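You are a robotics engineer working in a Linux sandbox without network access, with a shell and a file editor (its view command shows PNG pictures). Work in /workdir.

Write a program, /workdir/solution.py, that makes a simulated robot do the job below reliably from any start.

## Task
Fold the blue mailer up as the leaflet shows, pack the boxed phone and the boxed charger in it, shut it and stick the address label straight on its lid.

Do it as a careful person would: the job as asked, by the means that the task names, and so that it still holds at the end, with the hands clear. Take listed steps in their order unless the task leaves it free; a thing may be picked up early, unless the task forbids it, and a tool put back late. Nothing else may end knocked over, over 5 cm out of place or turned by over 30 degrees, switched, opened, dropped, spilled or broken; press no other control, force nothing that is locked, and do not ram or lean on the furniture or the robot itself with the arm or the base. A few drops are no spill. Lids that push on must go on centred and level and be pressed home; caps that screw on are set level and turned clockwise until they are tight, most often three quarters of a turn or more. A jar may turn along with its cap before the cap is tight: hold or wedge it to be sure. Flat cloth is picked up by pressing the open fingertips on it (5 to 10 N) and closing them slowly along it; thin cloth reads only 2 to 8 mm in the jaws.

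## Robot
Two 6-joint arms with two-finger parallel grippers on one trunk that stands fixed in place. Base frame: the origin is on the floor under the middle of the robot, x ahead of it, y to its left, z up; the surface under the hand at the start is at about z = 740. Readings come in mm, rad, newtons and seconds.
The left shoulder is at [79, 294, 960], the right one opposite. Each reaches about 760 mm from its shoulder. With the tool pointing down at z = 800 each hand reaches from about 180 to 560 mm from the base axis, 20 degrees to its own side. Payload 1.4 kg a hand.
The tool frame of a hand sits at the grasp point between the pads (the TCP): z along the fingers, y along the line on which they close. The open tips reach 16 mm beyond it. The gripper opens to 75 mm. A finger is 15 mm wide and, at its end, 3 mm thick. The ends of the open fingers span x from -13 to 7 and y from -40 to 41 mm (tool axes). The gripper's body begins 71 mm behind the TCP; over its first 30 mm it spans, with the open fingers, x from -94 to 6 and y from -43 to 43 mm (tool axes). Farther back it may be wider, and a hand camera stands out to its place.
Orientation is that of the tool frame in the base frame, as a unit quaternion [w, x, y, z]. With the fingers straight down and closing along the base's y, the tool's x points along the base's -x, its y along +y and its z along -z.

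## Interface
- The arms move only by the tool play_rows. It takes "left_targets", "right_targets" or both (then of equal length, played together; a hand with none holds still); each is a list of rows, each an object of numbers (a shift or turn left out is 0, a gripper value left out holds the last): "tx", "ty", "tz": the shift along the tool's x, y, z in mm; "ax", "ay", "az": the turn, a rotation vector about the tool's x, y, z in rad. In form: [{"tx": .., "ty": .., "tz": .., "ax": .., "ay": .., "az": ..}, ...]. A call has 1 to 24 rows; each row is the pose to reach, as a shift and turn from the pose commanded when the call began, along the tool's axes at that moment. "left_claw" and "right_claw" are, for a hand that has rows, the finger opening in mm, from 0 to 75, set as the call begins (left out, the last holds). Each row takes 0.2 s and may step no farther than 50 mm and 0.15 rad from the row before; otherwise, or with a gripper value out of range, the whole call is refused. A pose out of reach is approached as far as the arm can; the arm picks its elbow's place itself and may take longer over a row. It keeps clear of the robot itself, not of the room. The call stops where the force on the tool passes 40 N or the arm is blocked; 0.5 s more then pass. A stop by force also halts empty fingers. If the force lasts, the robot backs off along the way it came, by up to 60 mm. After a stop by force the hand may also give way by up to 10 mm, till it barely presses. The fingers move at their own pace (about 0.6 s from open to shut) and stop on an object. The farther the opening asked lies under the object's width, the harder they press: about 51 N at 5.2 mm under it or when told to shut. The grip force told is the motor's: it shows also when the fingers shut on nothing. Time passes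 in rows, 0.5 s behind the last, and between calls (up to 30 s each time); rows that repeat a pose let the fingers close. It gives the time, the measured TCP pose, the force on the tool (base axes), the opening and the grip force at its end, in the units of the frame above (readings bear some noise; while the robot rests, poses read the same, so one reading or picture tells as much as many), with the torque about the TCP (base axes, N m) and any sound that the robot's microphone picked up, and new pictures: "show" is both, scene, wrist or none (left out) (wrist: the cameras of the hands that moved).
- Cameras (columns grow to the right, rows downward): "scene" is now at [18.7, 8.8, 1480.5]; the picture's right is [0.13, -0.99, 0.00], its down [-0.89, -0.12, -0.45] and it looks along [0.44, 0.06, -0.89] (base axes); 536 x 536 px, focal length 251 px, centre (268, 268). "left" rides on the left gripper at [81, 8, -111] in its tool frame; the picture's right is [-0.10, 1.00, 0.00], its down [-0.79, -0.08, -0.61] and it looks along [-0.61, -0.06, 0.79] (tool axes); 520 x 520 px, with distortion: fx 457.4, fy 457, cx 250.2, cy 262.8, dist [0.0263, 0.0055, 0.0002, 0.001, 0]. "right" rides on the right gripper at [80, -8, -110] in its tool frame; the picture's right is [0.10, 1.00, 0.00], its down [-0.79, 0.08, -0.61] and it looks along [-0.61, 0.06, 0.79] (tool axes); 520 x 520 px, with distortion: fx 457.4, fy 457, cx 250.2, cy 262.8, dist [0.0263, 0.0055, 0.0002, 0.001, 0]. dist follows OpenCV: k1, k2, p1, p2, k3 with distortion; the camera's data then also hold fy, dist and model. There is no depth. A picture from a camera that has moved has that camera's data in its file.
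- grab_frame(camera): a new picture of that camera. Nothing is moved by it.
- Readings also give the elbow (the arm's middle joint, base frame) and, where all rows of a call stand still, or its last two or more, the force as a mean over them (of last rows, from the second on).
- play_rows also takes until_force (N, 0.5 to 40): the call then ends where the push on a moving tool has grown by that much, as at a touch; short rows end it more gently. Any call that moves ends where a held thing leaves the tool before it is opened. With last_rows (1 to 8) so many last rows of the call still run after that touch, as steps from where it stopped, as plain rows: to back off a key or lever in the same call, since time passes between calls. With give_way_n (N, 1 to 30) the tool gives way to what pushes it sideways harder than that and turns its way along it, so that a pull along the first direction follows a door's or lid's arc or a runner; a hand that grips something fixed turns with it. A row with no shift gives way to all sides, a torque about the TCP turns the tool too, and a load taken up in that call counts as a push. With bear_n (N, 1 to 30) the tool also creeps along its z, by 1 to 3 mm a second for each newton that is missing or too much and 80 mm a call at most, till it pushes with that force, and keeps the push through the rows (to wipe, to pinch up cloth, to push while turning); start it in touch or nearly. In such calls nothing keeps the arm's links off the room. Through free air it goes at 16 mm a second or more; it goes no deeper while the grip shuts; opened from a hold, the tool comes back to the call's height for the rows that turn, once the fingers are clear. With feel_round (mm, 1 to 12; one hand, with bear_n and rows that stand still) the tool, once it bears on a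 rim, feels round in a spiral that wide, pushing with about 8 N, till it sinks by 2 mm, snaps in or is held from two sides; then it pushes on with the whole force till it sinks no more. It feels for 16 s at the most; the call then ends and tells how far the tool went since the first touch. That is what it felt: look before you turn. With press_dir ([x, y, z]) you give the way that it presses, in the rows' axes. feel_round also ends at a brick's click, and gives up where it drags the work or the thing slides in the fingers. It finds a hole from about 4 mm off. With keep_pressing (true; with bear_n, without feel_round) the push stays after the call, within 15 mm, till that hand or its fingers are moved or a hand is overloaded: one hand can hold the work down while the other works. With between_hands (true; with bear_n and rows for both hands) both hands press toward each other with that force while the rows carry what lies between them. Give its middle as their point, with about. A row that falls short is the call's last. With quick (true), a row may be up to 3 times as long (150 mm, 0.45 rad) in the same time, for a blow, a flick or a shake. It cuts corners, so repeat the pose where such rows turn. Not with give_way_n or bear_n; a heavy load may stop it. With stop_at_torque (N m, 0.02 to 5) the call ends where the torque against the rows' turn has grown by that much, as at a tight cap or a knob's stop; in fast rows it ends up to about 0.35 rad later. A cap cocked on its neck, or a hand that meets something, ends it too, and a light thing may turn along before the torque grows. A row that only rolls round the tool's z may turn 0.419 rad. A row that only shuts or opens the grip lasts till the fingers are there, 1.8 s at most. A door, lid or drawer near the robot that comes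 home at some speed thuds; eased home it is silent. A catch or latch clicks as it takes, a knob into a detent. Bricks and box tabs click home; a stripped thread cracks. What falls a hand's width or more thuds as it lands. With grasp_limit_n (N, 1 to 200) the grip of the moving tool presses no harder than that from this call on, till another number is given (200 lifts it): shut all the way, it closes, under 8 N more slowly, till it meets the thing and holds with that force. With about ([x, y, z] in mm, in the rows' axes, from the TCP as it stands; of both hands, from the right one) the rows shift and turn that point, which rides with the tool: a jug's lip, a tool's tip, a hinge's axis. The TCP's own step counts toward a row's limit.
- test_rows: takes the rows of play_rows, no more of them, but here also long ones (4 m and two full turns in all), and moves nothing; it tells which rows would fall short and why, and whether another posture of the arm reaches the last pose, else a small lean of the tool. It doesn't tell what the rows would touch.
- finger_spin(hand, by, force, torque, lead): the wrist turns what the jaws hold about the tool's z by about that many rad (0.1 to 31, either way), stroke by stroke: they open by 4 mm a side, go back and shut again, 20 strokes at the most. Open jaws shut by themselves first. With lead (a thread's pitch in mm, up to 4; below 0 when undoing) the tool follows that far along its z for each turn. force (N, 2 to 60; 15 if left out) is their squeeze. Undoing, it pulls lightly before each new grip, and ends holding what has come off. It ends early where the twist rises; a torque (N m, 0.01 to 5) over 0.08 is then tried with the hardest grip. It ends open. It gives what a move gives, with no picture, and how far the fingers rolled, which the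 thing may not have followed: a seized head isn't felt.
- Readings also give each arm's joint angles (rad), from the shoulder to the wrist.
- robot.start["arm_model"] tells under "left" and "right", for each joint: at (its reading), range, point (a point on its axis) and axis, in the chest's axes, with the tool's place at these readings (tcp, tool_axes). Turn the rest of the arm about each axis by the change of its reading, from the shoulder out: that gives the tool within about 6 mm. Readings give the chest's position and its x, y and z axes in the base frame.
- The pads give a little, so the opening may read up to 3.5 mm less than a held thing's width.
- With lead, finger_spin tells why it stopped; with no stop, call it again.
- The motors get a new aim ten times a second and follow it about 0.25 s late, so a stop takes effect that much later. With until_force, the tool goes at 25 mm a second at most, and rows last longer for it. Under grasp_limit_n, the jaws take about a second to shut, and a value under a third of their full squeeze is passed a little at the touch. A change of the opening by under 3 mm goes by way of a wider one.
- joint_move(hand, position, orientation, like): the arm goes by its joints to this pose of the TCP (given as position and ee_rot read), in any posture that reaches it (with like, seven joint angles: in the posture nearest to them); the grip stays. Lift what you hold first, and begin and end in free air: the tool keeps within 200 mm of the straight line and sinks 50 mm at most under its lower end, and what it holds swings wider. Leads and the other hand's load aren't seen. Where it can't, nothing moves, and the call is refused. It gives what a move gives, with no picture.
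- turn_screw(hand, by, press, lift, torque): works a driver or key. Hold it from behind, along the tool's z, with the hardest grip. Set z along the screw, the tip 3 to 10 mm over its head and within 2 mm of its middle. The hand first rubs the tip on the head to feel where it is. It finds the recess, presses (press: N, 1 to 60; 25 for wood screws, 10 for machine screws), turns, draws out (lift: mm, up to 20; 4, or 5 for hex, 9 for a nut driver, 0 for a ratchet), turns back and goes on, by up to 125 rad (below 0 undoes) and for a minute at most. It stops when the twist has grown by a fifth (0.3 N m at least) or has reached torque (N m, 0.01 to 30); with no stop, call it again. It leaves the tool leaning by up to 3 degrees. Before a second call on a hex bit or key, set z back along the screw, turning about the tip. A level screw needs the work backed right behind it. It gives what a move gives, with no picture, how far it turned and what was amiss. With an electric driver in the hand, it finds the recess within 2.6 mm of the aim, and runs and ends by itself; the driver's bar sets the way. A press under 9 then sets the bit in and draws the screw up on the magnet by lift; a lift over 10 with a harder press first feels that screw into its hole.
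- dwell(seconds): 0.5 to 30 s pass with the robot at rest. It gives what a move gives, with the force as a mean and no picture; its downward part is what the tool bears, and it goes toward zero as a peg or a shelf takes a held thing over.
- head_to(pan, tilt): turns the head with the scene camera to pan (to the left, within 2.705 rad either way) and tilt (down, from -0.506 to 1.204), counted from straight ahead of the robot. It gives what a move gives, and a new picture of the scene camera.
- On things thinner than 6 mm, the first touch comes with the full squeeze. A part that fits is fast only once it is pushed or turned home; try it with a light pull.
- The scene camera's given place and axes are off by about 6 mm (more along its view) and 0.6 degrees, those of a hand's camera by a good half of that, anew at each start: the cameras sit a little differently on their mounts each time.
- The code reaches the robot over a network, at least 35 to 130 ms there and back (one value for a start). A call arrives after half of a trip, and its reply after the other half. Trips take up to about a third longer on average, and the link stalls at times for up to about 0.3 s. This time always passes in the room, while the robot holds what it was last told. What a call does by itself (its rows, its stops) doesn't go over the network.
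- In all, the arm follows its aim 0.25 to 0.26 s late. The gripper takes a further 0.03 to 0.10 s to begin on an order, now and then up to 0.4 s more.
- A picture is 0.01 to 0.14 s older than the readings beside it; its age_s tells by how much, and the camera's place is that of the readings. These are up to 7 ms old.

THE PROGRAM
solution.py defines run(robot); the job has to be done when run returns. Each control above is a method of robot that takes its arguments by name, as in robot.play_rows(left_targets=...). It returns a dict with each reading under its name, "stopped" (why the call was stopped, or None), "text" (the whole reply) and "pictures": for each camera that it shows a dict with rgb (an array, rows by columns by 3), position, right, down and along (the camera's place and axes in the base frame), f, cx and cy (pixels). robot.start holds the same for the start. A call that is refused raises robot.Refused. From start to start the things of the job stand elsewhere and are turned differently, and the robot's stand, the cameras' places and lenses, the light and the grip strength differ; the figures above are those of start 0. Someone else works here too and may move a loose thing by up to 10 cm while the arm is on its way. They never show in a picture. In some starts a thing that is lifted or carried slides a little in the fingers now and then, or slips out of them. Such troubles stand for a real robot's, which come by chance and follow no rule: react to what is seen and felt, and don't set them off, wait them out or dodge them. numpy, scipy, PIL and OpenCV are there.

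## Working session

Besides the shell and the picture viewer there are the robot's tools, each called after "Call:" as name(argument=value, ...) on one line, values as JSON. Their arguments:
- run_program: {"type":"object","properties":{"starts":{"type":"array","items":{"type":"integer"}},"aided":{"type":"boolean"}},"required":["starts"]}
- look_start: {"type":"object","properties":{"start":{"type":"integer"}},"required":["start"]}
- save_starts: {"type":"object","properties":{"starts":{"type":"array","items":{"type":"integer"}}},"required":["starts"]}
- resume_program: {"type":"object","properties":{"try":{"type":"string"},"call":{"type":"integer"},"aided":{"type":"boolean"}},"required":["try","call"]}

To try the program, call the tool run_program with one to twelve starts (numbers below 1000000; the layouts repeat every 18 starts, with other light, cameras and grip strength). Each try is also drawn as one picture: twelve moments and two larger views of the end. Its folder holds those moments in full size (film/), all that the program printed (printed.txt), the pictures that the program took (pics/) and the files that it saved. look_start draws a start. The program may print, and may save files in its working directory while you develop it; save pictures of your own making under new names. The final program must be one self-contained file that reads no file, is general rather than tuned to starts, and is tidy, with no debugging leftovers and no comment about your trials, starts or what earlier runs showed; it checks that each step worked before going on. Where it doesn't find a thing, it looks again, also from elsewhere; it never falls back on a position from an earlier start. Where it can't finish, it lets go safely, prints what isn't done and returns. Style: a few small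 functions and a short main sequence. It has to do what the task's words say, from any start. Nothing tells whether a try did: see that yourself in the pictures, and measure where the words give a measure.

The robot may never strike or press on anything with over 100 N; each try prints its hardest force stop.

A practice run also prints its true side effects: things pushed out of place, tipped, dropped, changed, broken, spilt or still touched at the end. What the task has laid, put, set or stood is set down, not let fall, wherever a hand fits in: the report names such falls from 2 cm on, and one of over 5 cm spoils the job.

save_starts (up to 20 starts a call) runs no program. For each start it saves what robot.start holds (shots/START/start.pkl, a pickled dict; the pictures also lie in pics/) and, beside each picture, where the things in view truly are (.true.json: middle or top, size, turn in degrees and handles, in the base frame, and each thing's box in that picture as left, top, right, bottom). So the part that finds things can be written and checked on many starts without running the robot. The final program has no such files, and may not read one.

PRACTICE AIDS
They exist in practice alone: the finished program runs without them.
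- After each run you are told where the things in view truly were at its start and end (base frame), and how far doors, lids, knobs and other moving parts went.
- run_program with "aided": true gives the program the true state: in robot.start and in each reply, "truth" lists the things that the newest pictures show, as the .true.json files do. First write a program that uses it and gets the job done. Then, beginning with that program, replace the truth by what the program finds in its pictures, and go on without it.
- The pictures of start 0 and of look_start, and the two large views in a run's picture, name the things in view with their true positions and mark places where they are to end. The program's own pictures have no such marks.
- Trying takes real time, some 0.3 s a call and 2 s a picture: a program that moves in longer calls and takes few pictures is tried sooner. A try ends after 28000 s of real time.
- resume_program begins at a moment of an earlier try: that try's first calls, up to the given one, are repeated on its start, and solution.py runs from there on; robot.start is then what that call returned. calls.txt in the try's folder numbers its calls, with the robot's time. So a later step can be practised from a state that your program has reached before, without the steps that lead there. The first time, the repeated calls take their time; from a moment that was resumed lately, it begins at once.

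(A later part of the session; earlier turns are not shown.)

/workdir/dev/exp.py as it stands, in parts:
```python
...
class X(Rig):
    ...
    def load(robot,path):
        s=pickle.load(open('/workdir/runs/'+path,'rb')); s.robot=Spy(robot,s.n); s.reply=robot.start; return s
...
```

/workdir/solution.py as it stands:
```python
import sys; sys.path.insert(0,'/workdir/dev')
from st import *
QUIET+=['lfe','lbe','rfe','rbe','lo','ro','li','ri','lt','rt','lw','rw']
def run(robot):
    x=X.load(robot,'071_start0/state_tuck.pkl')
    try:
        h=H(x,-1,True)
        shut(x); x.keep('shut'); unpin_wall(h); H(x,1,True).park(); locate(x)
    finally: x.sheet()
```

```bash
cd /workdir/dev; sed -n 1,200p st.py
```

```text
from exp import *
X_=np.array([1.,0,0]); Y_=np.array([0,1.,0]); O3=np.zeros(3)
class H:
    """one hand, seen in the left convention for side sd; other=True: the far hand"""
    def __init__(s,x,sd,other=False): s.x,s.sd,s.other=x,sd,other; s.name=HAND[-sd if other else sd]
    @property
    def arm(s): return s.x.arms[s.name]
    def conv(s,T): T=inv(s.x.M)@T; return T if s.sd>0 else mirror(T)
    @property
    def pose(s): return s.conv(s.arm.pose)
    @property
    def goal(s): return s.conv(s.arm.goal)
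    @property
    def tip(s): return apply(s.pose,[0,0,16])
    def go(s,w,c=None,**kw):
        s.x.two(s.sd,**({'b':w,'cb':c} if s.other else {'a':w,'ca':c}),**kw)
    def over(s,T,c=None,high=70,z=100):
        g=s.goal; s.go([up(g,max(0,z-g[2,3])),up(T,high)],c,step=35)
    def land(s,T,F,tol=1.5,tries=3,tag='land'):
        F=np.array(F,float); off=O3
        s.go(up(T,25),step=20); 
        for k in range(tries):
            A=frame(p=off)@T
            s.go(up(A,5),step=7,settle=1)
            s.go([(up(A,-1),F*0),(up(A,-1),F*.15),(up(A,-1),F*.15),(A,F*.4),(A,F)],step=3)
            e=(s.tip-apply(T,[0,0,16]))*[1,1,0]
            if np.linalg.norm(e)<tol or k==tries-1: break
            print('    land miss',e); s.go([A,up(A,12)],step=6)
        s.x.rep(tag,[s.name])
    def lift(s,*path,**kw): g=s.goal; s.go([g,up(g,12),*path],**kw)
    def park(s):
        g=s.goal; P=s.conv(at([330,s.x.M[1,3]+SIDE[s.name]*270,890],lean(0,0,10)))
        s.go([up(g,max(0,110-g[2,3])),P],step=40)
def pry3(h,edge,out,yaw,span=59,gape=75,top=32,N=19,O=7,L=8,sq=20,st=0):
    out=np.array(out,float); axis=np.cross(out,Z); p=np.array(edge,float)-(gape-4.5)*out+3*Z; go=h.go
    R=lambda a:turn(axis,a)@lean(yaw)@ry(np.radians(st)); sg=side(R(0),-out)
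    def F(a,l,n=N):
        j=R(a)[:,1]*sg*(span/2+2)
        return wr((j,[0,0,-n-l]),(-j,turn(axis,a)@[0,0,l]))
    def inner():
        w=h.arm.width; return np.r_[apply(h.pose,[0,sg*w/2,16])[:2],3],sg*w/2
    T=at(p,R(-3.5),sg*gape/2)
    h.over(T,gape); h.land(T,F(0,-O),tol=2)
    go((at(np.array(edge)-span*out+3*Z,R(-3.5),sg*span/2),F(0,-O)),span-16,grasp_limit_n=sq,hold=7,tag='close')
    p,f=inner()
    go([(at(p,R(1),f),F(0,1,N-2)),(at(p,R(14),f),F(14,L,N-4))],step=4,tag='crack')
    p,f=inner()
    if h.arm.width<span-10:
        go(at(p,R(14),f),gape,hold=1); go([at(p+5*Z,R(24),sg*35),at(p+70*Z,R(0),sg*37)]); return False
    go((at(p,R(top),f),F(top,L*.8,N-6)),step=6,tag='pried')
    go(at(p+2*Z,R(top),f)); go([at(p+8*Z,R(top),sg*35),at(p+70*Z,R(min(top,20)),sg*35)],70,step=12,tag='off',grasp_limit_n=200)
    return True
def table(keys,a,*rows): return [np.interp(a,keys,r) for r in rows]
BT=np.array([[12,178,54,20,0,-20,45,.1,0,.2],[28,178,46,20,0,-18,58,.8,0,.7],[45,178,44,15,0,-8,58,1,0,.5],[65,178,46,10,0,0,52,1,0,.2],[88,170,45,7,10,5,42,1,.5,0],
    [105,145,30,6,55,14,28,1,1,0],[120,90,20,5,70,18,20,1,1.5,0],[135,58,20,5,70,12,15,1,1.5,0],[150,50,20,4,70,5,10,1,1,0],[176,50,20,3,70,0,10,1,0,0]])
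def BW(a,f=1.):
    r,y,off,yaw,ax,ay,g,along,fy=table(BT[:,0],a,*BT[:,1:].T)
    return (at(arc([51.6,y,1.5],X_,a,r,off),tilt(yaw,ax,ay)),f*(arc(O3,X_,a,-along,-400/r*g)-Y_*fy))
def back_sweep(x,sd):
    w,h=H(x,sd),H(x,sd,True)
    R=lambda a:tilt(90,0,-15)@rx(0) if a==0 else ry(np.radians(a))@tilt(90,0,-15); g=side(R(0),X_)*37.5; j=37*X_
    T=at([-99,0,3],R(-14),-g); h.over(T,75); h.go(up(T,25),settle=1); h.go([T,(T,wr((-j,[0,0,-7])))],step=5,tag='rock')
    out=at(arc([51.6,105,1.5],X_,12,180,28),tilt(0,-25,30))
    w.over(out,0); w.go(out,settle=1); w.go(BW(12,0),step=12,tag='under')
    T=at([-25,0,3],R(6),g); h.go([(at([-99,0,3],R(-4),-g),wr((-j,[0,0,-7]),(j,[0,0,-2]))),(T,wr((j,[0,0,-22])))],step=3,tag='pin'); locate(x)
    w.go([BW(a) for a in (28,45)],step=12,tag='B45')
    w.go([BW(a) for a in (65,88)],step=12,tag='B88',show='scene')
    w.go([BW(65,.4),BW(45,0),BW(35,0)],step=15,tag='rest')
    T=at([0,-205,3],tilt(90,0,-30)); h.lift(frame(p=[-20,-20,50])@h.goal,frame(p=[-90,0,80])@T,up(T,70),step=30); locate(x); h.go(up(T,60),70); h.land(T,wr((12*X_,[0,0,-22])),tol=3); x.keep('stage2')
def beside(b):
    T=frame(p=[0,62,0])@BW(b)[0]; return T
def back_sweep2(x,sd,b0):
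    w,h=H(x,sd),H(x,sd,True)
    A=beside(b0-6); w.over(frame(p=[-40,20,20])@A,0,high=70,z=130); w.go([up(A,40),A],step=20); w.go(BW(b0-6,0),step=15,tag='under')
    w.go([BW(a) for a in (45,65,88) if a>b0],step=12,tag='B88'); w.go([BW(105),BW(115)],step=12,tag='B115',show='scene')
    w.go([BW(120,.7),(BW(135)[0],[-1.5,0,-2.5])],step=7,tag='B135')
    for F in ([-3,0,-7],[-5,0,-14],[-5.5,0,-19]):
        w.go((at(w.tip,w.goal[:3,:3]),F),step=7,tag='press')
    x.snap('scene'); w.go(w.pose,tag='unload')
    w.go([BW(135,0),BW(120,0),BW(105,0),BW(88,0),frame(p=[25,0,0])@BW(88,0)[0],frame(p=[25,60,0])@BW(88,0)[0],at([30,170,190],tilt(-50,-15,25))],step=20,tag='back'); w.park()
    h.lift(up(h.goal,70)); h.park(); locate(x)
def carry(x,h,p,R,to,yaw=0,N=9,w=60):
    T=at(p,R); h.over(T,w); h.go(up(T,8),step=12,settle=1); h.go([up(T,-1),(T,[0,0,-N])],step=4)
    D=h.conv(frame(rz(np.radians(yaw)),[*to,740])); d=apply(D,p)-p; f=d/(np.linalg.norm(d)+3)*.4*N-N*Z; G=D@T
    h.go([(blend(T,G,.1),f),(G,f)],step=10,tag='carry'); e=(apply(G,[0,0,16])-h.tip)*[1,1,0]
    h.go((frame(p=e)@G,f),step=4,tag='carry'); h.go([h.pose,up(h.pose,15)])
FT=np.array([[10,-115,20,3,-75,-28,10,5,-.5],[20,-112,20,13,-75,-28,10,5.3,1],[40,-101.5,22,32,-75,-30,14,4.6,.3],[60,-85,28,45,-65,-30,20,3.5,-.3],[75,-71,35,48,-50,-30,25,3,-.7],[90,-56,42,47,-35,-30,30,2.5,-1],[115,-35,52,45,-10,-30,36,2,-2],[135,-18,60,38,5,-28,38,1,-3]])
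def FW(a,f=1.):
    x,y,z,yaw,ax,ay,fx,fz=table(FT[:,0],a,*FT[:,1:].T)
    return (at([x,y,z],tilt(yaw,ax,ay)),f*np.array([fx,0,fz]))
def front_sweep(x,sd):
    w,h=H(x,sd),H(x,sd,True)
    T=at([22,-14,3],tilt(100,-6,-24)); h.over(frame(p=[-40,0,0])@T,0); h.go([frame(p=[-25,0,25])@T,up(T,8)],step=12,settle=1); h.go([up(T,-1),(T,[0,0,-20])],step=4,tag='pin')
    A=frame(p=[-10,0,2])@FW(10)[0]; w.over(frame(p=[0,30,0])@A,0,high=50); w.go(A,step=15,settle=1)
    def both(A,**kw): x.two(sd,A,[(T,[-.7*a[1][0],0,-20]) for a in A],**kw)
    both([FW(10,.2),FW(10)],step=4,tag='F10'); both([FW(20)],step=3,tag='F20'); both([FW(40)],step=4,tag='F40')
    both([FW(60)],step=5,tag='F60'); both([FW(75),FW(90)],step=7,tag='F90')
    both([FW(115),FW(135)],step=7,tag='F135')
    for F in ([3,0,-7],[5,0,-14],[5.5,0,-17]):
        w.go((at(w.tip,w.goal[:3,:3]),F),step=7,tag='press')
    w.go([w.pose,FW(115,0),FW(90,0),frame(p=[-25,0,0])@FW(90)[0]],step=12,tag='back'); w.park()
    h.lift(frame(p=[-15,-20,80])@T); h.park(); locate(x)

def back_ear_path(wall=86,top=158,z=13):
    P=[]
    for e in (-32,-15,10,35,60,85,110,130,145,top):
        a=np.radians(e); d=np.array([-np.sin(a),np.cos(a),0]); n=np.array([-np.cos(a),-np.sin(a),0])
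        yaw,ax,ay=table([10,45,90,125,155],e,[10,5,15,38,35],[12,5,-15,-25,-31],[44,46,44,42,44]); f=np.interp(e,[-15,10,60,165],[0,1.5,1.5,1.2])
        P.append((at(np.array([52.5,90,z])+32*d-7*n,tilt(yaw,ax,ay)),f*n))
    return P
def back_ear(x,sd):
    w=H(x,sd); P=back_ear_path(); A=P[0][0]
    w.go([up(w.goal,max(0,70-w.goal[2,3])),frame(p=[-20,55,70])@A,frame(p=[0,35,12])@A],0,step=30); w.go(A,step=12,settle=1)
    w.go(P[1:6],step=8,tag='e85'); w.go(P[6:],step=6,tag='e158')
    G=P[-1][0]; w.go([G,frame(p=[-25,-3,8])@G,frame(p=[-45,20,40])@G,frame(p=[-45,70,80])@G],step=20,tag='off')
def front_ear_path(gape=62):
    P=[]
    for a,b,ay,fx,fy in ((-82,124,25,0,0),(-60,126,25,1,0),(-38,122,25,1.5,-.5),(-25,112,28,1,-1.2),(-21,97,32,0,-1.5),(-22,80,32,0,-1.2),(-23,64,32,0,-.5)):
        R=tilt(-90,0,ay); P.append((at([a,b,23],R,side(R,X_)*gape/2),np.array([fx,fy,0])))
    return P
def front_ear(x,sd):
    w=H(x,sd); P=front_ear_path(); A=P[0][0]
    w.over(frame(p=[0,25,0])@A,62,high=65,z=90); w.go(A,step=15,settle=1)
    w.go(P[1:5],step=8,tag='e90'); w.go(P[5:],step=6,tag='e130')
    G=at([-50,64,23],tilt(-90,0,32)); w.go(G,0,step=4,hold=9,grasp_limit_n=25,tag='squeeze')
    G=frame(p=[14,0,0])@G; w.go(G,44,hold=2,grasp_limit_n=200); w.go([up(G,60),frame(p=[0,90,80])@G],step=20,tag='off',show='scene')
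def hold(h,p=(0,-45,3),R=tilt(90,-3,-20),N=20,w=0):
    T=at(p,R); h.over(frame(p=[-15,0,0])@T,w,high=80); h.go(up(T,8),step=12,settle=1); h.go([up(T,-1),(T,[0,0,-N])],step=4,tag='pin')
def unhold(h): g=h.goal; h.lift(frame(p=[-12,-20,80])@g); h.park()
def nudge(x,sd):
    w=H(x,sd); R=tilt(-60,-20,25); P=lambda a,y,z:at([a,y,z],R)
    w.go([P(0,170,190),P(130,130,200),P(135,55,195)],0,step=30); w.go([P(46,55,190)],step=15,tag='nudge'); w.go([P(90,55,195),P(90,130,205),P(0,170,190)],step=25,tag='nudged',show='scene')

def corner(p,R,f=0.): return at(np.array(p,float)-6*R[:,0],R,f)
def fork(x,w,a0,y=10,r0=10,t0=-3,st=30,sq=25,top=36):
    hinge=np.array([-51.6,y,1.5]); R=lambda t:turn(Y_,t)@tilt(-90,0,st); sg=side(R(0),X_); M=np.array([0,0,0,0,200.,0])
    inner=arc(hinge,-X_,a0,r0,-1.5); E=arc(hinge,-X_,a0,63,1.5); w0=inner[0]-E[0]+8
    T=corner(inner,R(t0),sg*w0/2); w.over(T,w0); w.go(up(T,8),step=12,settle=1); w.go([up(T,-1),(T,[0,0,-5])],step=4,tag='land')
    d=E[2]-2-(inner[2]+w0*np.sin(np.radians(t0)))
    def P(a):
        e=arc(hinge,-X_,a,63,1.5); t=t0*(90-a)/(90-a0); b=np.radians(a-t); gap=min(w0-8,(d*np.cos(b)+3)/np.sin(b))
        return (corner(e-turn(Y_,t)@Z*d,R(t),-sg*gap/2),M+[0,0,-5,0,0,0])
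    w.go((P(a0)[0],[0,0,-6]),0,grasp_limit_n=sq,hold=5,tag='close')
    w.go([P(a) for a in (35,45)],step=5,tag='F45'); w.go([P(a) for a in (60,75,90)],step=6,tag='F90')
    r=63-d; Q=lambda t:(corner(arc(hinge,-X_,90+t,r),R(t)),M+[0,0,-6,0,0,0])
    w.go([Q(t) for t in (10,20,top)],0,grasp_limit_n=50,step=8,tag='turn')
    return r,R,sg
def overfold(x,w,r,R,sg,top=36):
    p=w.tip; w.go((at(p,R(top-8),-sg*12),[4,0,-4.5]),25,step=6,hold=2,tag='open')
    p=apply(w.pose,[0,-sg*12,16]); w.go((at(p,R(5),-sg*12),[4,0,-6]),step=8,tag='upright')
    for F in ([5,0,-9],[6,0,-14],[6.5,0,-18]):
        w.go((at(w.tip,w.goal[:3,:3]),F),step=7,tag='press')
    g=w.pose; w.go([g,frame(p=[-14,0,14])@g,frame(p=[-38,0,24])@g,frame(p=[-62,0,28])@g,frame(p=[-58,0,90])@g],step=12,tag='back',grasp_limit_n=200)

HOLD=((-12,-40,4),tilt(0,-20,-10))
def pin_base(h,N=20):
    T=at(*HOLD); h.over(frame(p=[-28,0,0])@T,0,high=85); h.go(up(T,8),step=15,settle=1); h.go([up(T,-1),(T,[0,0,-N])],step=4,tag='pin')
def unpin_base(h): g=h.goal; h.lift(frame(p=[-28,-5,85])@g); h.park()
def lift_path(x0=-16):
    P=[]
    for a in (7,15,25,35,45,55,65,75,85,92):
        h,ax,rad,tan=table([7,45,65,92],a,[12,12,15,26],[-12,-25,-25,-25],[4,2.5,1,0],[.8,1.2,1.2,1.2])
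        P.append((at(arc([x0,93.2,1.5],Y_,a,128.5)+[0,3.5,-h],tilt(0,ax,10)),arc(O3,Y_,a,-rad,-tan)))
    return P
def side_wall(x,sd,x0=-16):
    w=H(x,sd); P=lift_path(x0); A=frame(p=[0,8,0])@P[0][0]
    w.go([up(A,45)],0,step=25); w.go(A,step=12,settle=1)
    w.go([(P[0][0],P[0][1]*[1,1,0])],step=3,tag='edge')
    w.go(P[:5],step=10,tag='a45'); w.go(P[5:],step=12,tag='a90')
    Q=lambda y,z,ay,f,g=60:(at([x0,y,z],tilt(0,-25,ay),-g/2),[0,*f])
    w.go(Q(70,100,15,(-1.5,-.7)),60,step=8,hold=2,tag='open')
    w.go([Q(58,88,15,(-1.5,-1.5)),Q(51,70,15,(-1,-2.3))],step=8,tag='flat')
    w.go([Q(50,50,10,(0,-2.3)),Q(52,32,5,(.5,-2))],step=8,tag='down')
    G=at([x0,90,28],tilt(0,-25,0)); w.go(G,0,step=3,hold=6,grasp_limit_n=30,tag='pinch',show='both')
    w.go(G,30,hold=2,grasp_limit_n=200,tag='loose'); w.go([frame(p=[-25,0,60])@G,frame(p=[-25,70,80])@G],step=20,tag='off',show='scene')

def back_ear_path():
    P=[]
    for e in (-32,-15,10,35,60,85,110,130,145,160):
        a=np.radians(e); d=np.array([-np.sin(a),np.cos(a),0]); n=np.array([-np.cos(a),-np.sin(a),0])
        yaw,ax,ay=table([10,45,90,125,155],e,[10,5,15,38,35],[12,5,-15,-25,-31],[44,46,44,42,44]); f=np.interp(e,[-15,10,60,165],[0,1.5,1.5,1.5])
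        back,z=table([-15,10,60,110,160],e,[4,0,0,2,11],[15,15,18,22,22])
        P.append((at(np.array([52.5+back,90,z])+32*d-7*n,tilt(yaw,ax,ay)),f*n))
    return P
def nudge(x,sd):
    w=H(x,sd); R=tilt(0,0,15); P=lambda a,y,z=118:at([a,y,z],R)
    w.go([P(0,185),P(120,162),P(125,124)],0,step=30); w.go([(P(56,122),[-1.5,0,0])],step=12,tag='nudge'); w.go([P(70,124),P(70,175),P(20,200,100)],step=25,tag='nudged')
def chain_edge(a,h,ax,rad,tan,x0,ay=10):
    return (at(arc([x0,93.2,1.5],Y_,a,129.5)+[0,3.5,-h],tilt(0,ax,ay)),arc(O3,Y_,a,-rad,-tan))
def crack_side(x,sd,x0=-20):
    w=H(x,sd); A=at([x0,235,0],tilt(0,0,5)); E=lambda a,rad,tan:chain_edge(a,1.5,0,rad,tan,x0,5)
    w.go([up(A,50)],0,step=30); w.go(up(A,6),step=12,settle=1)
    w.go([(up(A,-1),[0,0,-1.5]),(E(0,0,0)[0],[0,-2,-2]),(E(0,0,0)[0],[0,-6,-2])],step=3,tag='edge')
    w.go([E(3,6,.8),E(10,6,1.2),E(20,6,1.2)],step=5,tag='a20'); w.go([E(32,5,1.2),E(44,5,1.2)],step=8,tag='a44')
    w.go([E(32,2,.5),E(22,1,.3),E(12,0,0),frame(p=[0,16,0])@E(12,0,0)[0]],step=12,tag='rest')
def side_wall(x,sd,x0=-16):
    w=H(x,sd); P=[chain_edge(a,*table([7,45,65,92],a,[13,13,15,26],[-8,-25,-25,-25],[4,2.5,1,0],[.8,1.2,1.2,1.2]),x0) for a in (7,15,25,35,45,55,65,75,85,92)]
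    w.go(frame(p=[0,10,0])@P[0][0],0,step=12,settle=1)
    w.go([(P[0][0],P[0][1]*[1,1,0])],step=3,tag='edge')
    w.go(P[:5],step=10,tag='a45'); w.go(P[5:],step=12,tag='a90')
```

```bash
cd /workdir/dev; sed -n 200,400p st.py; cat last.sh
```

```text
    w.go(P[:5],step=10,tag='a45'); w.go(P[5:],step=12,tag='a90')
    Q=lambda y,z,ay,f,g=60:(at([x0,y,z],tilt(0,-25,ay),-g/2),[0,*f])
    w.go(Q(70,100,15,(-1.5,-.7)),60,step=8,hold=2,tag='open')
    w.go([Q(58,88,15,(-1.5,-1.5)),Q(51,70,15,(-1,-2.3))],step=8,tag='flat')
    w.go([Q(50,50,10,(0,-2.3)),Q(52,32,5,(.5,-2))],step=8,tag='down')
    G=at([x0,90,28],tilt(0,-25,0))
    w.go(at([x0,84,30],tilt(0,-25,0)),24,step=4,hold=1,grasp_limit_n=200,tag='w24')
def seat(x,sd,x0=-16):
    w=H(x,sd); G=lambda z:at([x0,90,z],tilt(0,-25,0))
    w.go(G(30),7.5,step=4,hold=3,tag='shut')
    for k in range(3):
        grip=x.reply[w.name+'_finger_force']; print('grip',grip,w.arm.width)
        w.go([(G(30),[0,0,-min(1.2*grip+2,29)]),(G(24),[0,0,-min(1.2*grip+2,29)])],step=3,hold=2,tag='drag'); ok='click' in x.reply['text']
        w.go(w.pose); ok|='click' in x.reply['text']
        if ok: break
        w.go(G(30),14,hold=2); w.go(G(30),0,hold=6,grasp_limit_n=18,tag='again')
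    w.go(w.pose,22,hold=1,grasp_limit_n=200,tag='loose'); w.go([at([x0-20,90,78],tilt(0,-25,0))],step=25)
    T=at([-8,90,68],tilt(0,-22,0)); w.go(up(T,7),0,hold=1,settle=1); w.go([up(T,-1),(T,[0,0,-22])],step=3,tag='press'); w.lift(frame(p=[-25,70,50])@w.goal,tag='off')

def pack(x,name,level):
    t=truth(x.robot.grab_frame(camera='scene'))[name]; h=H(x,1,True); c=apply(inv(x.M),[*t['centre'][:2],744])
    w=t['size'][0]; yaw=t['yaw']+90-np.degrees(untwist(x.M)[5]); best=[]
    for y in (yaw,yaw+180):
        for tl in (0,10,20,30):
            R=lambda a:lean(a)@ry(np.radians(tl*np.sign(np.cos(np.radians(y-10)))))
            for s in (1,-1):
                R=lambda a:lean(a)@ry(np.radians(tl*s)); G=at(c+[0,0,tl*.1],R(y)); P=at([0,0,7+level+tl*.1],R(90))
                m=min(margin('right',x.M@T) for T in (G,up(G,100),P,up(P,100))); best.append((min(m,.25)-tl*.002,y,tl*s,G,P))
    m,y,tl,G,P=max(best,key=lambda b:b[0]); print('   pack',name,m,y,tl)
    h.over(G,75,high=80,z=120); h.go(up(G,25),step=20,settle=1,show='wrist',tag='above'); h.go(G,step=10,settle=1)
    h.go(G,0,hold=5,grasp_limit_n=25,tag='grip'); F=[0,0,t['size'][1]/60]
    h.go([(up(G,20),F),(up(G,100),F),(frame(p=[-15,-40,100-level])@P,F),(up(P,85-level),F)],step=25,settle=1,tag='carry')
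    h.go((up(P,8),F),step=15,settle=1); h.go([(up(P,-1),[0,0,-2])],step=3,tag='set')
    h.go(P,w+9,hold=3,grasp_limit_n=200); h.go([up(P,90),frame(p=[-20,-60,110])@P],step=20,tag='out',show='scene')
def pin_wall(h,N=16):
    T=at([-22,-89,66],tilt(0,-5,-28)); h.over(frame(p=[0,-15,0])@T,0,high=45); h.go(up(T,7),step=12,settle=1); h.go([up(T,-1),(T,[0,0,-N])],step=4,tag='pin')
def unpin_wall(h): g=h.goal; h.lift(frame(p=[-10,-50,50])@g); h.park()
def wing(x,sd):
    w=H(x,sd); R=tilt(-90,0,42); sg=side(R,-X_); P=lambda a,b,g,fx=0,fy=0:(at([a,b,103],R,sg*g/2),[fx,fy,0])
    w.go([up(w.goal,max(0,130-w.goal[2,3])),frame(p=[0,60,25])@P(82,116,30)[0]],30,step=35); w.go(P(82,116,30),step=15,settle=1)
    w.go([P(62,117,30,-1.5),P(44,115,30,-2.5,-.5),P(32,106,30,-2,-1.5)],step=8,tag='w50')
    w.go([P(27,95,62,-1,-2.3),P(27,80,62,0,-2.3)],62,step=8,tag='w95'); w.go([P(29,66,62,.7,-2),P(32,54,62,1,-1)],step=6,tag='w130',show='scene')
    G=at([58,54,103],R); w.go(G,0,step=4,hold=9,grasp_limit_n=30,tag='squeeze')
    G=frame(p=[-14,0,0])@G; w.go(G,44,hold=2,grasp_limit_n=200); w.go([frame(p=-75*R[:,2])@G,frame(p=-110*R[:,2])@G],step=15,tag='off',show='scene')
def clear(x,T,w=75):
    if margin('right',x.M@T)<0: return -1
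    P=np.vstack([v[::3] for v in geo.parts('right',x.M@T,w).values()]); P=apply(inv(x.M),P)
    return min(d.min() for d in geo.boxdist(P,x.known()).values())
def pack(x,name,level):
    h=H(x,1,True)
    for k in range(2):
        t=truth(x.robot.grab_frame(camera='scene'))[name]; c=apply(inv(x.M),[*t['centre'][:2],744])
        w=t['size'][0]; yaw=t['yaw']+90-np.degrees(untwist(x.M)[5]); best=[]
        for y in (yaw,yaw+180):
            for tl in (0,10,-10,20,-20):
                R=lambda a:lean(a)@ry(np.radians(tl)); G=at(c+[0,0,abs(tl)*.1],R(y)); P=at([0,0,7+level+abs(tl)*.1],R(90))
                m=min(margin('right',x.M@T) for T in (G,up(G,100),P,up(P,100)))
                if m>.1 and min(clear(x,G),clear(x,up(G,80)))>25: best.append((min(m,.25)-abs(tl)*.002,y,tl,G,P))
        if best: break
        T=at([*c[:2],19],lean(10,10,22)); h.over(T,30,high=60,z=120); h.go(up(T,8),step=15,settle=1); h.go([up(T,-1),(T,[0,0,-7])],step=4,tag='top')
        D=frame(p=[-110,-25,0]); h.go([(blend(T,D@T,.1),[-3,-1,-7]),(D@T,[-3,-1,-7])],step=12,tag='drag'); h.go([h.pose,up(h.pose,70)]); h.park()
    m,y,tl,G,P=max(best,key=lambda b:b[0]); print('   pack',name,m,y,tl)
    h.over(G,75,high=80,z=120); h.go(up(G,25),step=20,settle=1,show='wrist',tag='above'); h.go(G,step=10,settle=1)
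    h.go(G,0,hold=5,grasp_limit_n=25,tag='grip'); F=[0,0,t['size'][1]/60]
    V=[-50,-235,125]; h.go([(up(G,20),F),(up(G,100),F),(frame(G[:3,:3],V),F),(frame(P[:3,:3],V),F),(frame(p=[-20,-60,95-level])@P,F),(up(P,85-level),F)],step=25,settle=1,tag='carry')
    h.go((up(P,8),F),step=15,settle=1); h.go([(up(P,-1),[0,0,-2])],step=3,tag='set')
    h.go(P,w+9,hold=3,grasp_limit_n=200); h.go([up(P,90),frame(p=[-20,-60,100])@P,frame(P[:3,:3],V),frame(lean(0),V)],step=25,tag='out',show='scene')
def pin_goods(h,N=20):
    T=at([-8,-18,42],tilt(0,-35,-7)); h.over(frame(p=[-45,0,0])@T,0,high=70); h.go([frame(p=[-12,0,30])@T,up(T,7)],step=15,settle=1); h.go([up(T,-1),(T,[0,0,-N])],step=4,tag='pin')
def unpin_goods(h): g=h.goal; h.lift(frame(p=[-15,0,35])@g,frame(p=[-50,0,70])@g,frame(p=[-55,-130,80])@g); h.park()
def wing(x,sd):
    w=H(x,sd); R=tilt(-90,0,47); sg=side(R,-X_); P=lambda a,b,g,fx=0,fy=0:(at([a,b,100],R,sg*g/2),[fx,fy,0])
    w.go([up(w.goal,max(0,130-w.goal[2,3])),frame(p=[0,60,25])@P(82,116,30)[0]],30,step=35); w.go(P(82,116,30),step=15,settle=1)
    w.go([P(62,117,30,-1.5),P(44,113,30,-2.5,-.5),P(32,104,30,-2,-1.5)],step=8,tag='w50')
    w.go([P(27,95,62,-1,-2.3),P(27,80,62,0,-2.3)],62,step=8,tag='w95'); w.go([P(29,66,62,.7,-2),P(32,56,62,1,-1)],step=6,tag='w130',show='scene')
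    G=at([58,56,100],R); w.go(G,0,step=4,hold=9,grasp_limit_n=30,tag='squeeze')
    G=frame(p=[-14,0,0])@G; w.go(G,44,hold=2,grasp_limit_n=200); w.go([frame(p=-75*R[:,2])@G,frame(p=[-30,110,50])@G],step=15,tag='off',show='scene')
def pin_wall(h,N=20):
    T=at([-15,-89,66],tilt(0,-5,-30)); h.over(frame(p=[-15,-25,0])@T,0,high=45); h.go(up(T,7),step=12,settle=1); h.go([up(T,-1),(T,[0,0,-N])],step=4,tag='pin')
def TKF(tau,lid,back=85): return folded({'back':back,'lid':lid,'tuck':tau})['tuck']
def tuck(x,y=-35,r=33):
    w=H(x,1,True); z=np.array([-1,1,0])/2**.5; R0=np.c_[np.cross(Z,z),Z,z]; R=lambda t,l=0:TKF(t,l)[:3,:3]@R0
    P=lambda t,l:(TKF(t,l)@at([215+r,y,1.5],R0),[0,0,0,0,-150*min(1,t/15),0])
    A=P(0,0)[0]; w.go([frame(p=[-60,-150,10])@A,frame(p=[0,-60,35])@A],36,step=30); w.go(A,step=15,settle=1,tag='astride')
    w.go(A,0,hold=4,grasp_limit_n=45,tag='pinch'); w.go([P(15,0),P(40,-3)],step=8,tag='t40'); w.go([P(60,-5),P(82,-6)],step=8,tag='t82',show='scene')
    def Q(t,l,hand,g,f): F=TKF(t,l); return (at(apply(F,[215+r+4,y,0]),R(hand,l),-g/2),f*F[:3,2])
    w.go(Q(86,-5,72,30,3),30,step=5,hold=1,grasp_limit_n=200,tag='open'); w.go([Q(100,-3,62,55,3.5),Q(120,-3,55,55,4)],55,step=6,tag='t120'); w.go(Q(140,-5,55,55,4),step=6,tag='t140')
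    w.go([Q(110,0,50,55,1),Q(80,0,45,55,0),frame(p=[-45,-40,30])@Q(70,0,40,55,0)[0]],step=12,tag='off',show='scene')
def shut(x,y=38):
    w=H(x,1,True)
    def V(lid,phi,g,f=1.,back=20,fx=0):
        F=folded({'back':85,'lid':lid})['lid']; R=tilt(90,-phi,-12); return (at(apply(F,[215-back,y,0]),R,side(R,X_)*g/2),f*2*F[:3,2]+fx*X_)
    A=V(-3,0,75,0)[0]; w.go([frame(p=[-40,-60,60])@A,frame(p=[3,0,50])@A],75,step=25); w.go(frame(p=[3,0,0])@A,step=15,settle=1,tag='astride')
    w.go([V(10,0,75),V(25,0,75),V(40,0,75),V(53,0,75)],step=10,tag='l53',show='scene')
    w.go(V(54,10,45),45,step=5,tag='w45'); w.go([V(55,25,45,fx=1.5)],step=5,tag='phi25'); w.go([V(56,30,29,fx=2.5)],29,step=4,hold=1,tag='w29',show='scene')
    w.go([V(64,35,29,fx=2.5),V(73,40,29,fx=2)],step=6,tag='l73',show='scene')
    w.go([V(76,15,60,1.5)],60,step=6,tag='open'); w.go([V(85,0,60,2),V(95,-5,60,3)],step=6,tag='l95'); w.go(V(96,-5,60,7),step=4,hold=2,tag='home',show='scene')
    w.lift(up(w.goal,90),step=10,tag='off',show='scene')
def wing(x,sd):
    w=H(x,sd); R=tilt(-90,0,47); sg=side(R,-X_); P=lambda a,b,g,fx=0,fy=0:(at([a,b,98],R,sg*g/2),[fx,fy,0])
    w.go([up(w.goal,max(0,130-w.goal[2,3])),frame(p=[0,60,25])@P(80,120,30)[0]],30,step=35); w.go(P(80,120,30),step=15,settle=1)
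    w.go([P(55,121,30,-2),P(35,121,30,-3.5),P(20,119,30,-4,-.5)],step=8,tag='w30'); w.go([P(8,112,30,-3.5,-1.5),P(2,102,30,-2.5,-2.5)],step=6,tag='w60')
    w.go([P(4,92,70,-1.5,-3),P(9,79,70,0,-3)],70,step=8,tag='w95'); w.go([P(16,66,70,1,-2.5),P(23,56,70,1.5,-1.5)],step=6,tag='w130',show='scene')
    G=at([51,56,98],R); w.go(G,0,step=4,hold=9,grasp_limit_n=30,tag='squeeze')
    G=frame(p=[-14,0,0])@G; w.go(G,44,hold=2,grasp_limit_n=200); w.go([frame(p=-75*R[:,2])@G,frame(p=[-30,110,50])@G],step=15,tag='off',show='scene')
def TKF(tau,lid,back=90): return folded({'back':back,'lid':lid,'tuck':tau})['tuck']
def shut(x,y=38):
    w=H(x,1,True)
    def V(lid,phi,g,f=1.,back=20,fx=0):
        F=folded({'back':91,'lid':lid-6})['lid']; R=tilt(90,-phi,-12); return (at(apply(F,[215-back,y,0]),R,side(R,X_)*g/2),f*2*F[:3,2]+fx*X_)
    A=V(-3,0,75,0)[0]; w.go([frame(p=[-40,-60,60])@A,frame(p=[3,0,50])@A],75,step=25); w.go(frame(p=[3,0,0])@A,step=15,settle=1,tag='astride')
    w.go([V(10,0,75),V(25,0,75),V(40,0,75),V(53,0,75)],step=10,tag='l53',show='scene')
    w.go(V(54,10,45),45,step=5,tag='w45'); w.go([V(55,25,45,fx=1.5)],step=5,tag='phi25'); w.go([V(56,30,27,fx=2.5)],27,step=4,hold=1,tag='w27',show='scene')
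    w.go([V(64,35,27,fx=2.5),V(73,40,27,fx=2)],step=6,tag='l73',show='scene')
    w.go([V(76,15,60,1.5)],60,step=6,tag='open'); w.go([V(85,0,60,2),V(95,-5,60,3)],step=6,tag='l95'); w.go(V(96,-5,60,7),step=4,hold=2,tag='home',show='scene')
    w.lift(up(w.goal,90),step=10,tag='off',show='scene')
def wing(x,sd):
    w=H(x,sd); R=tilt(-90,0,50); sg=side(R,-X_)
    def P(a,f=1.):
        hx,r,g=table([-30,0,20,60,100,140],a,[62,54,45,45,49,50],[38,38,38,37,36,34],[0,1.2,2.2,2.2,2.2,1.8]); a=np.radians(a); n=np.array([np.cos(a),np.sin(a),0])
        return (at(np.array([hx,82.5,108])+r*np.array([-np.sin(a),np.cos(a),0])+5*n,R,sg*31),-f*g*n)
    A=P(-28,0)[0]; w.go([up(w.goal,max(0,130-w.goal[2,3])),frame(p=[0,60,25])@A],62,step=35); w.go(A,step=15,settle=1)
    w.go([P(0),P(15),P(30)],step=8,tag='w30'); w.go([P(45),P(60)],step=6,tag='w60')
    w.go([P(80),P(100)],step=8,tag='w100'); w.go([P(120),P(140)],step=6,tag='w140',show='scene')
    G=at([51,58,108],R); w.go(G,0,step=4,hold=9,grasp_limit_n=30,tag='squeeze')
    G=frame(p=[-14,0,0])@G; w.go(G,44,hold=2,grasp_limit_n=200); w.go([frame(p=-75*R[:,2])@G,frame(p=[-30,110,50])@G],step=15,tag='off',show='scene')
def tuck(x,y=-35,r=34):
    w=H(x,1,True); z=np.array([-1,1,0])/2**.5; R0=np.c_[np.cross(Z,z),Z,z]; R=lambda t:TKF(t,0)[:3,:3]@R0
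    P=lambda t,b,l,fx:(TKF(t,l,b)@at([215+r,y,1.5],R0),[fx,0,0,0,-150*min(1,t/15),0])
    A=P(0,87,0,0)[0]; w.go([frame(p=[-60,-150,10])@A,frame(p=[0,-60,35])@A],50,step=30); w.go(A,step=15,settle=1,tag='astride')
    w.go(A,0,hold=4,grasp_limit_n=45,tag='pinch'); w.go([P(20,85,-2,.7),P(50,83,-6,1.5)],step=8,tag='t50'); w.go([P(75,83,-9,2),P(96,83,-12,2)],step=8,tag='t96',show='scene')
    def Q(t,b,l,hand,g,f,fx=0): F=TKF(t,l,b); return (at(apply(F,[215+r+3,y,0]),R(hand),-g/2),f*F[:3,2]+fx*X_)
    w.go(Q(98,83,-8,77,9,2.5,1.5),9,step=8,grasp_limit_n=200,tag='o9'); w.go(Q(103,85,-3,75,17,3.5,1),17,step=8,tag='o17'); w.go(Q(112,87,0,70,27,4,.5),27,step=8,tag='o27')
    w.go([Q(125,87,0,60,27,4.2)],step=6,tag='t125'); w.go(Q(142,85,-3,55,27,4.2),step=6,tag='t142')
    w.go([Q(120,86,0,55,27,2),Q(95,87,0,55,27,.5),Q(80,87,0,55,27,0)],step=12,tag='back'); g=w.goal
    w.go([frame(p=-50*g[:3,2]+[-10,0,0])@g],40,step=15,tag='off',show='scene')
def shut(x,y=38):
    w=H(x,1,True)
    def V(lid,phi,g,f=1.,back=17,fx=0,ay=-27,fz=0):
        F=folded({'back':91,'lid':lid-1})['lid']; R=tilt(90,-phi,ay); return (at(apply(F,[215-back,y,0]),R,side(R,X_)*g/2),f*2*F[:3,2]+fx*X_+fz*Z)
    A=V(-24,10,0,0,ay=-30)[0]; w.go([frame(p=[-90,-190,20])@A,frame(p=[0,-170,10])@A],0,step=25); w.go(A,step=15,settle=1,tag='behind')
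    w.go([V(0,8,0,.5,ay=-28),V(15,5,0),V(32,0,0),V(47,-5,0)],step=10,tag='l47')
    w.go(V(48,-5,28),28,step=15); w.go(V(48,-5,55),55,step=15,tag='w55',show='scene')
    w.go(V(48,12,55,fx=1,fz=-1.5),step=6,tag='phi12'); w.go([V(48,22,47,fx=2.5,fz=-2.5)],47,step=6,tag='w47'); w.go([V(48,32,38,fx=4,fz=-3)],38,step=6,tag='w38'); w.go([V(48,40,28,fx=5.5,fz=-3)],28,step=6,hold=1,tag='w28',show='scene')
    w.go([V(58,45,28,fx=6,fz=-2),V(68,48,28,fx=6,fz=-1)],step=6,tag='l68',show='scene')
    w.go([V(70,25,36,1.3,fx=1)],36,step=8); w.go([V(72,5,55,1.5)],55,step=8,tag='open'); w.go([V(80,0,55,2),V(89,-3,55,3)],step=6,tag='l89'); w.go(V(90,-3,55,7),step=4,hold=2,tag='home',show='scene')
    w.lift(up(w.goal,70),step=10,tag='off',show='scene')
def pin_wall(h,N=22):
    T=at([-3,-90,69],tilt(90,0,-48)); h.over(frame(p=[0,-35,0])@T,70,high=45); h.go(up(T,7),step=12,settle=1); h.go([up(T,-1),(T,[0,0,-N])],step=4,tag='pin')
def unpin_wall(h): g=h.goal; h.lift(frame(p=[-10,-60,50])@g); h.park()
def pin_wall(h,N=24):
    T=at([-4,-87.5,66],tilt(0,-5,-33)); h.over(frame(p=[-15,-25,0])@T,0,high=45); h.go(up(T,7),step=12,settle=1); h.go([up(T,-1),(T,[0,0,-N])],step=4,tag='pin')
def follow(h,T,c=None,dF=(0,0,0),tries=3,tol=2.2,tag=None,lim=12,**kw):
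    F=h.x.M[:3,:3].T@h.arm.wrench[:3]*[1,h.sd,1]+dF
    for k in range(tries):
        h.go((T,F),c,**{'step':8,**kw}); c=None; e=apply(T,[0,0,16])-h.tip
        if np.linalg.norm(e)<tol: break
        F=F+e*[.22,.22,.4]; F/=max(1,np.linalg.norm(F)/lim)
    if tag: h.x.rep(tag+f'/{k}',[h.name])
def shut(x,y=38):
    w=H(x,1,True); LF=lambda lid,t=0:folded({'back':91,'lid':lid-1,'tuck':t})
    def V(lid,phi,g,back=17,ay=-27):
        R=tilt(90,-phi,ay); return at(apply(LF(lid)['lid'],[215-back,y,-1.5]),R,side(R,X_)*g/2)
    def W(lid,t,r):
        F=LF(lid,t); a=apply(F['lid'],[198,y,-1.5]); b=apply(F['tuck'],[215+r,y,-.5]); d=a-b; g=np.linalg.norm(d)
        return V(lid,np.degrees(np.arctan2(d[2],d[0])),g),g
    N=lambda lid,f:f*LF(lid)['lid'][:3,2]
    A=V(-24,10,0,ay=-30); w.go([frame(p=[-90,-190,20])@A,frame(p=[0,-170,10])@A],0,step=25); w.go(A,step=15,settle=1,tag='behind')
    w.go([(V(0,8,0),N(0,1)),(V(15,5,0),N(15,2.5)),(V(30,0,0),N(30,2.8)),(V(40,-8,0),N(40,2.5))],step=10,tag='l40')
    follow(w,V(40,-10,28),28,N(40,-1),tries=1); follow(w,V(40,-10,54),54,tag='w54')
    for t,r in ((58,42),(70,41),(82,40),(94,39),(106,38),(116,36)):
        T,g=W(42,t,r); follow(w,T,g,.8*LF(42,t)['tuck'][:3,2],tag=f't{t}')
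    x.snap('scene')
    for lid in (50,58,66):
        T,g=W(lid,116,36); follow(w,T,tag=f'l{lid}')
    x.snap('scene'); x.keep('entered')
    w.go((V(68,30,48),N(68,2.5)+[2,0,0]),48,step=8,tag='o48'); w.go((V(70,5,60),N(70,3)),60,step=8,tag='open')
    w.go([(V(80,0,60),N(80,4)),(V(90,-3,60,ay=-35),N(90,6))],step=6,tag='l90'); w.go((w.goal,N(90,12)),step=4,hold=2,tag='home',show='scene')
    w.lift(up(w.goal,70),step=10,tag='off',show='scene')
#!/bin/bash
d=$(ls -d /workdir/runs/*/ | sort | tail -1); echo $d; cut -c1-${1:-220} $d/log.txt; tail -4 $d/printed.txt | cut -c1-200
```

View /workdir/start0/pics/000_scene.png

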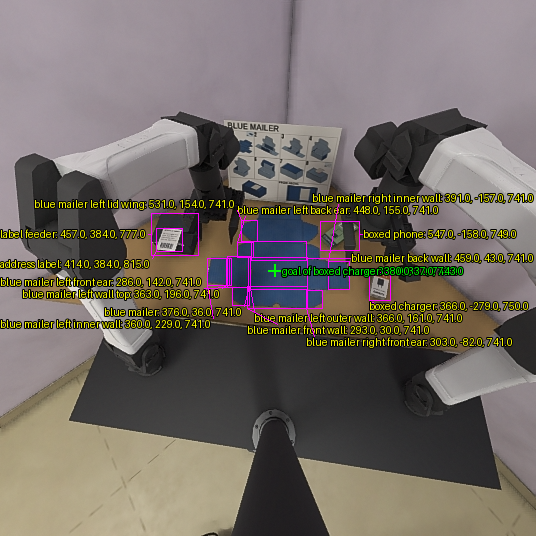

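```bash
cd /workdir; dev/last.sh 200; ls runs/072_start0 runs/061_start0; cat runs/061_start0/solution.py; cat runs/061_start0/log.txt | cut -c1-200; python3 -c "
import json
d=json.load(open('shots/0/pics/000_scene.true.json')) if __import__('os').path.exists('shots/0/pics/000_scene.true.json') else None
for t in d['things']:
    if 'mailer ' not in t['name']: print(t)
"; ls shots/0 shots/0/pics
```

```text
/workdir/runs/072_start0/
327 behind     r [ 86.9  38.9 139.4] e[-0.4  0.9 -0. ] f[ 0.5  0.4 -1. ] w0 r4 | M[385, 31, 741] -1 t0 F=84 B=91 Tk=48 
328 l40        r [  5.5  38.1 130. ] e[ 6.5  0.1 -0.3] f[-2.8 -0.3 -1. ] w0 r12 | M[385, 31, 741] -1 t0 F=84 B=91 Lid=35 Tk=48 
331 w54/1      r [-29.6  35.9 134.7] e[-2.   0.1  0.3] f[-0.5  0.4  0.2] w54 r8 | M[385, 31, 741] -1 t0 F=84 B=91 Lid=43 Tk=51 
334 t58/2      r [-31.6  35.9 130.4] e[-0.6 -0.9 -0.4] f[ 0.8  0.5 -1. ] w55 r4 | M[385, 31, 741] -1 t0 F=84 B=91 Lid=43 Tk=58 
336 t70/1      r [-30.5  37.  126.2] e[-1.  -1.6 -0.9] f[ 1.3  1.6 -1.7] w52 r4 | M[385, 31, 741] -1 t0 F=84 B=91 Lid=44 Tk=70 
338 t82/1      r [-28.6  41.  124.2] e[-1.3  0.7  0.3] f[ 1.9  1.1 -0.4] w49 r1 | M[385, 31, 741] -1 t0 F=84 B=91 Lid=44 Tk=79 
340 t94/1      r [-24.4  42.3 123.1] e[0.  0.7 1.8] f[ 2.7  1.1 -2.5] w46 r5 | M[385, 31, 741] -1 t0 F=84 B=91 Lid=43 Tk=90 
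342 t106/1     r [-21.   41.4 119.5] e[ 0.1 -1.3  0.3] f[ 3.5  1.4 -1.5] w41 r3 | M[385, 31, 741] -1 t0 F=85 B=91 Lid=44 Tk=102 
344 t116/1     r [-15.8  43.4 117.8] e[ 2.   0.4 -0.8] f[ 3.   1.5 -4.1] w37 r7 | M[385, 31, 741] -1 t0 F=85 B=91 Lid=42 Tk=116 r.fing~lid:2 r.fing~tuck:4
    snap 345 scene  M[385, 31, 741] -1 t0 F=85 B=91 Lid=42 Tk=116
348 l50/2      r [-22.9  44.8 106.9] e[ 1.6  0.9 -1.8] f[ 0.2 -0.2 -0.4] w37 r4 | M[385, 31, 741] -1 t0 F=85 B=91 Lid=51 Tk=117 r.fing~lid:2 r.fing~tuck:3
351 l58/2      r [-28.4  46.2  97.7] e[ 1.5  1.6 -0.4] f[ 0.1 -0.2 -0.7] w37 r5 | M[385, 31, 741] -1 t0 F=85 B=91 Lid=57 Tk=118 r.fing~lid:1 r.fing~tuck:2
354 l66/2      r [-32.4  46.9  86.4] e[ 1.1  1.7 -0.3] f[-0.6 -1.3  0.1] w37 r3 | M[385, 31, 741] -1 t0 F=85 B=91 Lid=66 Tk=118 r.fing~lid:2 r.fing~tuck:3
    snap 355 scene  M[385, 31, 741] -1 t0 F=85 B=91 Lid=66 Tk=118
KEEP entered 355
356 o48        r [-37.7  42.4  93.8] e[ 9.2 -1.1  6.2] f[-0.5  0.3 -2.9] w48 r1 | M[385, 31, 741] -1 t0 F=85 B=91 Lid=61 Tk=102 
357 open       r [-49.7  38.9  91.5] e[ 7.4 -0.3 -1.8] f[-2.4  0.3 -2.1] w60 r4 | M[385, 31, 741] -1 t0 F=85 B=91 Lid=68 Tk=101 
358 l90        r [-56.8  31.4  66.8] e[ 6.4 -5.7 -1.5] f[-1.2  0.6 -4.1] w60 r7 | M[385, 31, 741] -1 t0 F=85 B=91 Lid=92 Tk=88 
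359 home       r [-57.1  30.4  65. ] e[ 6.1 -6.7 -3.4] f[-1.4 -0.4 -8.8] w60 r11 | M[385, 31, 741] -1 t0 F=85 B=91 Lid=92 Tk=88 
360 off        r [-59.6  35.  138.1] e[ 3.7 -2.1 -0.3] f[-0.4 -0.3  0.7] w60 r3 | M[385, 31, 741] -1 t0 F=85 B=91 Lid=91 Tk=88 
KEEP shut 360
    located 364 [385.  31.] -1.0 M[385, 31, 741] -1 t0 F=85 Lid=91
runs/061_start0:
calls.txt
film
film.png
log.txt
pics
printed.txt
servo.pkl
solution.py
state_label.pkl

runs/072_start0:
calls.txt
film
film.png
log.txt
pics
printed.txt
servo.pkl
solution.py
state_entered.pkl
state_shut.pkl
import sys; sys.path.insert(0,'/workdir/dev')
from st import *
def lab(x): print('   label',truth(x.robot.last).get('address label'), x.reply['left_finger_force'])
def run(robot):
    x=X(Spy(robot)); x.setup('start0'); M=x.M; x.M=frame(p=[0,0,740]); x.check=lambda:''
    try:
        R=tilt(0,0,0); P=lambda a,z,R=R:at([a,384,z],R)
        x.go(left=[P(340,200),P(381,110)],cl=75,step=35); x.go(left=P(381,85),settle=1); x.go(left=P(381,70),step=5,settle=1,show='wrist',tag='down'); lab(x)
        x.go(left=P(381,70),cl=57,hold=3,show='wrist',tag='57'); lab(x)
        x.go(left=[P(381,85)],step=3,show='wrist',tag='up'); lab(x)
        x.go(left=[P(385,110)],step=5,show='wrist',tag='up'); lab(x)
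        x.go(left=[P(385,150)],step=8,show='wrist',tag='up'); lab(x)
        x.go(left=[at([360,200,80],R)],step=20,show='wrist',tag='moved'); lab(x); x.keep('label')
    finally: x.sheet(3,520)
  5 down       l [379.9 384.3  68. ] e[-1.1  0.3 -2. ] f[ 0.2 -0.1  0.6] w75 r3 | M[376, 36, 741] 4 t0  
   label {'name': 'address label', 'centre': [414.0, 384.0, 815.0], 'size': [60.0, 80.0, 0.0], 'yaw': -90.0, 'tilt': 0, 'foot_top_z': [815.0, 816.0]} 0.1
   ! 6 ['stopped in row 4 (left hand): the held thing left the tool; the commanded pose is now the measured one']
  6 57         l [380.  385.2  75.5] e[0. 0. 0.] f[-0.2  0.2 -2.5] w60 r2 | M[376, 36, 741] 4 t0  
   label {'name': 'address label', 'centre': [414.0, 384.0, 818.0], 'size': [60.0, 80.0, 0.0], 'yaw': -90.0, 'tilt': 0, 'foot_top_z': [813.0, 822.0]} 0.1
  7 up         l [381.9 384.3  86.1] e[0.9 0.3 1.1] f[ 0.  -0.1  0.7] w57 r3 | M[376, 36, 741] 4 t0  
   label {'name': 'address label', 'centre': [414.0, 384.0, 815.0], 'size': [60.0, 80.0, 0.0], 'yaw': -90.0, 'tilt': 1, 'foot_top_z': [814.0, 816.0]} 0.1
  8 up         l [384.6 384.5 110.1] e[-0.4  0.5  0.1] f[ 0.2 -0.2  1.4] w57 r3 | M[376, 36, 741] 4 t0  
   label {'name': 'address label', 'centre': [414.0, 384.0, 815.0], 'size': [60.0, 80.0, 0.0], 'yaw': -90.0, 'tilt': 1, 'foot_top_z': [814.0, 816.0]} 0.1
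  9 up         l [384.9 384.5 149.3] e[-0.1  0.5 -0.7] f[ 0.1 -0.2  1.8] w57 r3 | M[376, 36, 741] 4 t0  
   label {'name': 'address label', 'centre': [414.0, 384.0, 815.0], 'size': [60.0, 80.0, 0.0], 'yaw': -90.0, 'tilt': 1, 'foot_top_z': [814.0, 816.0]} 0.0
 10 moved      l [356.9 200.1  77.5] e[-3.1  0.1 -2.5] f[ 0.  -0.   1.8] w57 r2 | M[376, 36, 741] 4 t0  
   label {'name': 'address label', 'centre': [414.0, 384.0, 815.0], 'size': [60.0, 80.0, 0.0], 'yaw': -90.0, 'tilt': 1, 'foot_top_z': [814.0, 816.0]} 0.0
{'name': 'blue mailer', 'centre': [376.0, 36.0, 741.0], 'size': [186.0, 103.0, 3.0], 'yaw': -86.0, 'tilt': 0, 'foot_top_z': [740.0, 743.0], 'box': [248, 257, 307, 289]}
{'name': 'boxed phone', 'centre': [547.0, -158.0, 749.0], 'size': [56.0, 128.0, 19.0], 'yaw': 46.0, 'tilt': 0, 'foot_top_z': [740.0, 759.0], 'box': [320, 221, 359, 250]}
{'name': 'boxed charger', 'centre': [366.0, -279.0, 750.0], 'size': [46.0, 78.0, 20.0], 'yaw': 77.0, 'tilt': 0, 'foot_top_z': [740.0, 760.0], 'box': [369, 272, 390, 300]}
{'name': 'address label', 'centre': [414.0, 384.0, 815.0], 'size': [60.0, 80.0, 0.0], 'yaw': -90.0, 'tilt': 0, 'foot_top_z': [815.0, 816.0], 'box': [156, 228, 182, 251]}
{'name': 'label feeder', 'centre': [457.0, 384.0, 777.0], 'size': [120.0, 118.0, 75.0], 'yaw': -90.0, 'tilt': 0, 'foot_top_z': [740.0, 815.0], 'box': [151, 213, 198, 255]}
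shots/0:
pics
start.pkl

shots/0/pics:
000_left.json
000_left.png
000_left.true.json
000_right.json
000_right.png
000_right.true.json
000_scene.json
000_scene.png
000_scene.true.json
```

```bash
cd /workdir; ls runs/061_start0/pics runs/061_start0/film runs/072_start0/film; python3 -c "
import cv2,numpy as np,glob
fs=sorted(glob.glob('runs/061_start0/pics/*left.png'))
ims=[cv2.imread(f)[::-1,::-1] for f in fs]
print(fs)
ims=[(255*(i/255.)**.6).astype(np.uint8) for i in ims]
cv2.imwrite('v/a.png',np.vstack([np.hstack(ims[0:3]),np.hstack(ims[3:6])]))
"
```

```text
runs/061_start0/film:
00_0s.png
01_0s.png
02_5s.png
03_5s.png
04_5s.png
05_5s.png
06_11s.png
07_11s.png
08_11s.png
09_11s.png
10_15s.png
11_15s.png

runs/061_start0/pics:
000_left.json
000_left.png
000_right.json
000_right.png
000_scene.json
000_scene.png
006_left.json
006_left.png
007_left.json
007_left.png
008_left.json
008_left.png
009_left.json
009_left.png
011_left.json
011_left.png
012_left.json
012_left.png

runs/072_start0/film:
00_695s.png
01_732s.png
02_732s.png
03_736s.png
04_746s.png
05_746s.png
06_755s.png
07_755s.png
08_758s.png
09_767s.png
10_767s.png
11_767s.png
['runs/061_start0/pics/000_left.png', 'runs/061_start0/pics/006_left.png', 'runs/061_start0/pics/007_left.png', 'runs/061_start0/pics/008_left.png', 'runs/061_start0/pics/009_left.png', 'runs/061_start0/pics/011_left.png', 'runs/061_start0/pics/012_left.png']
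```

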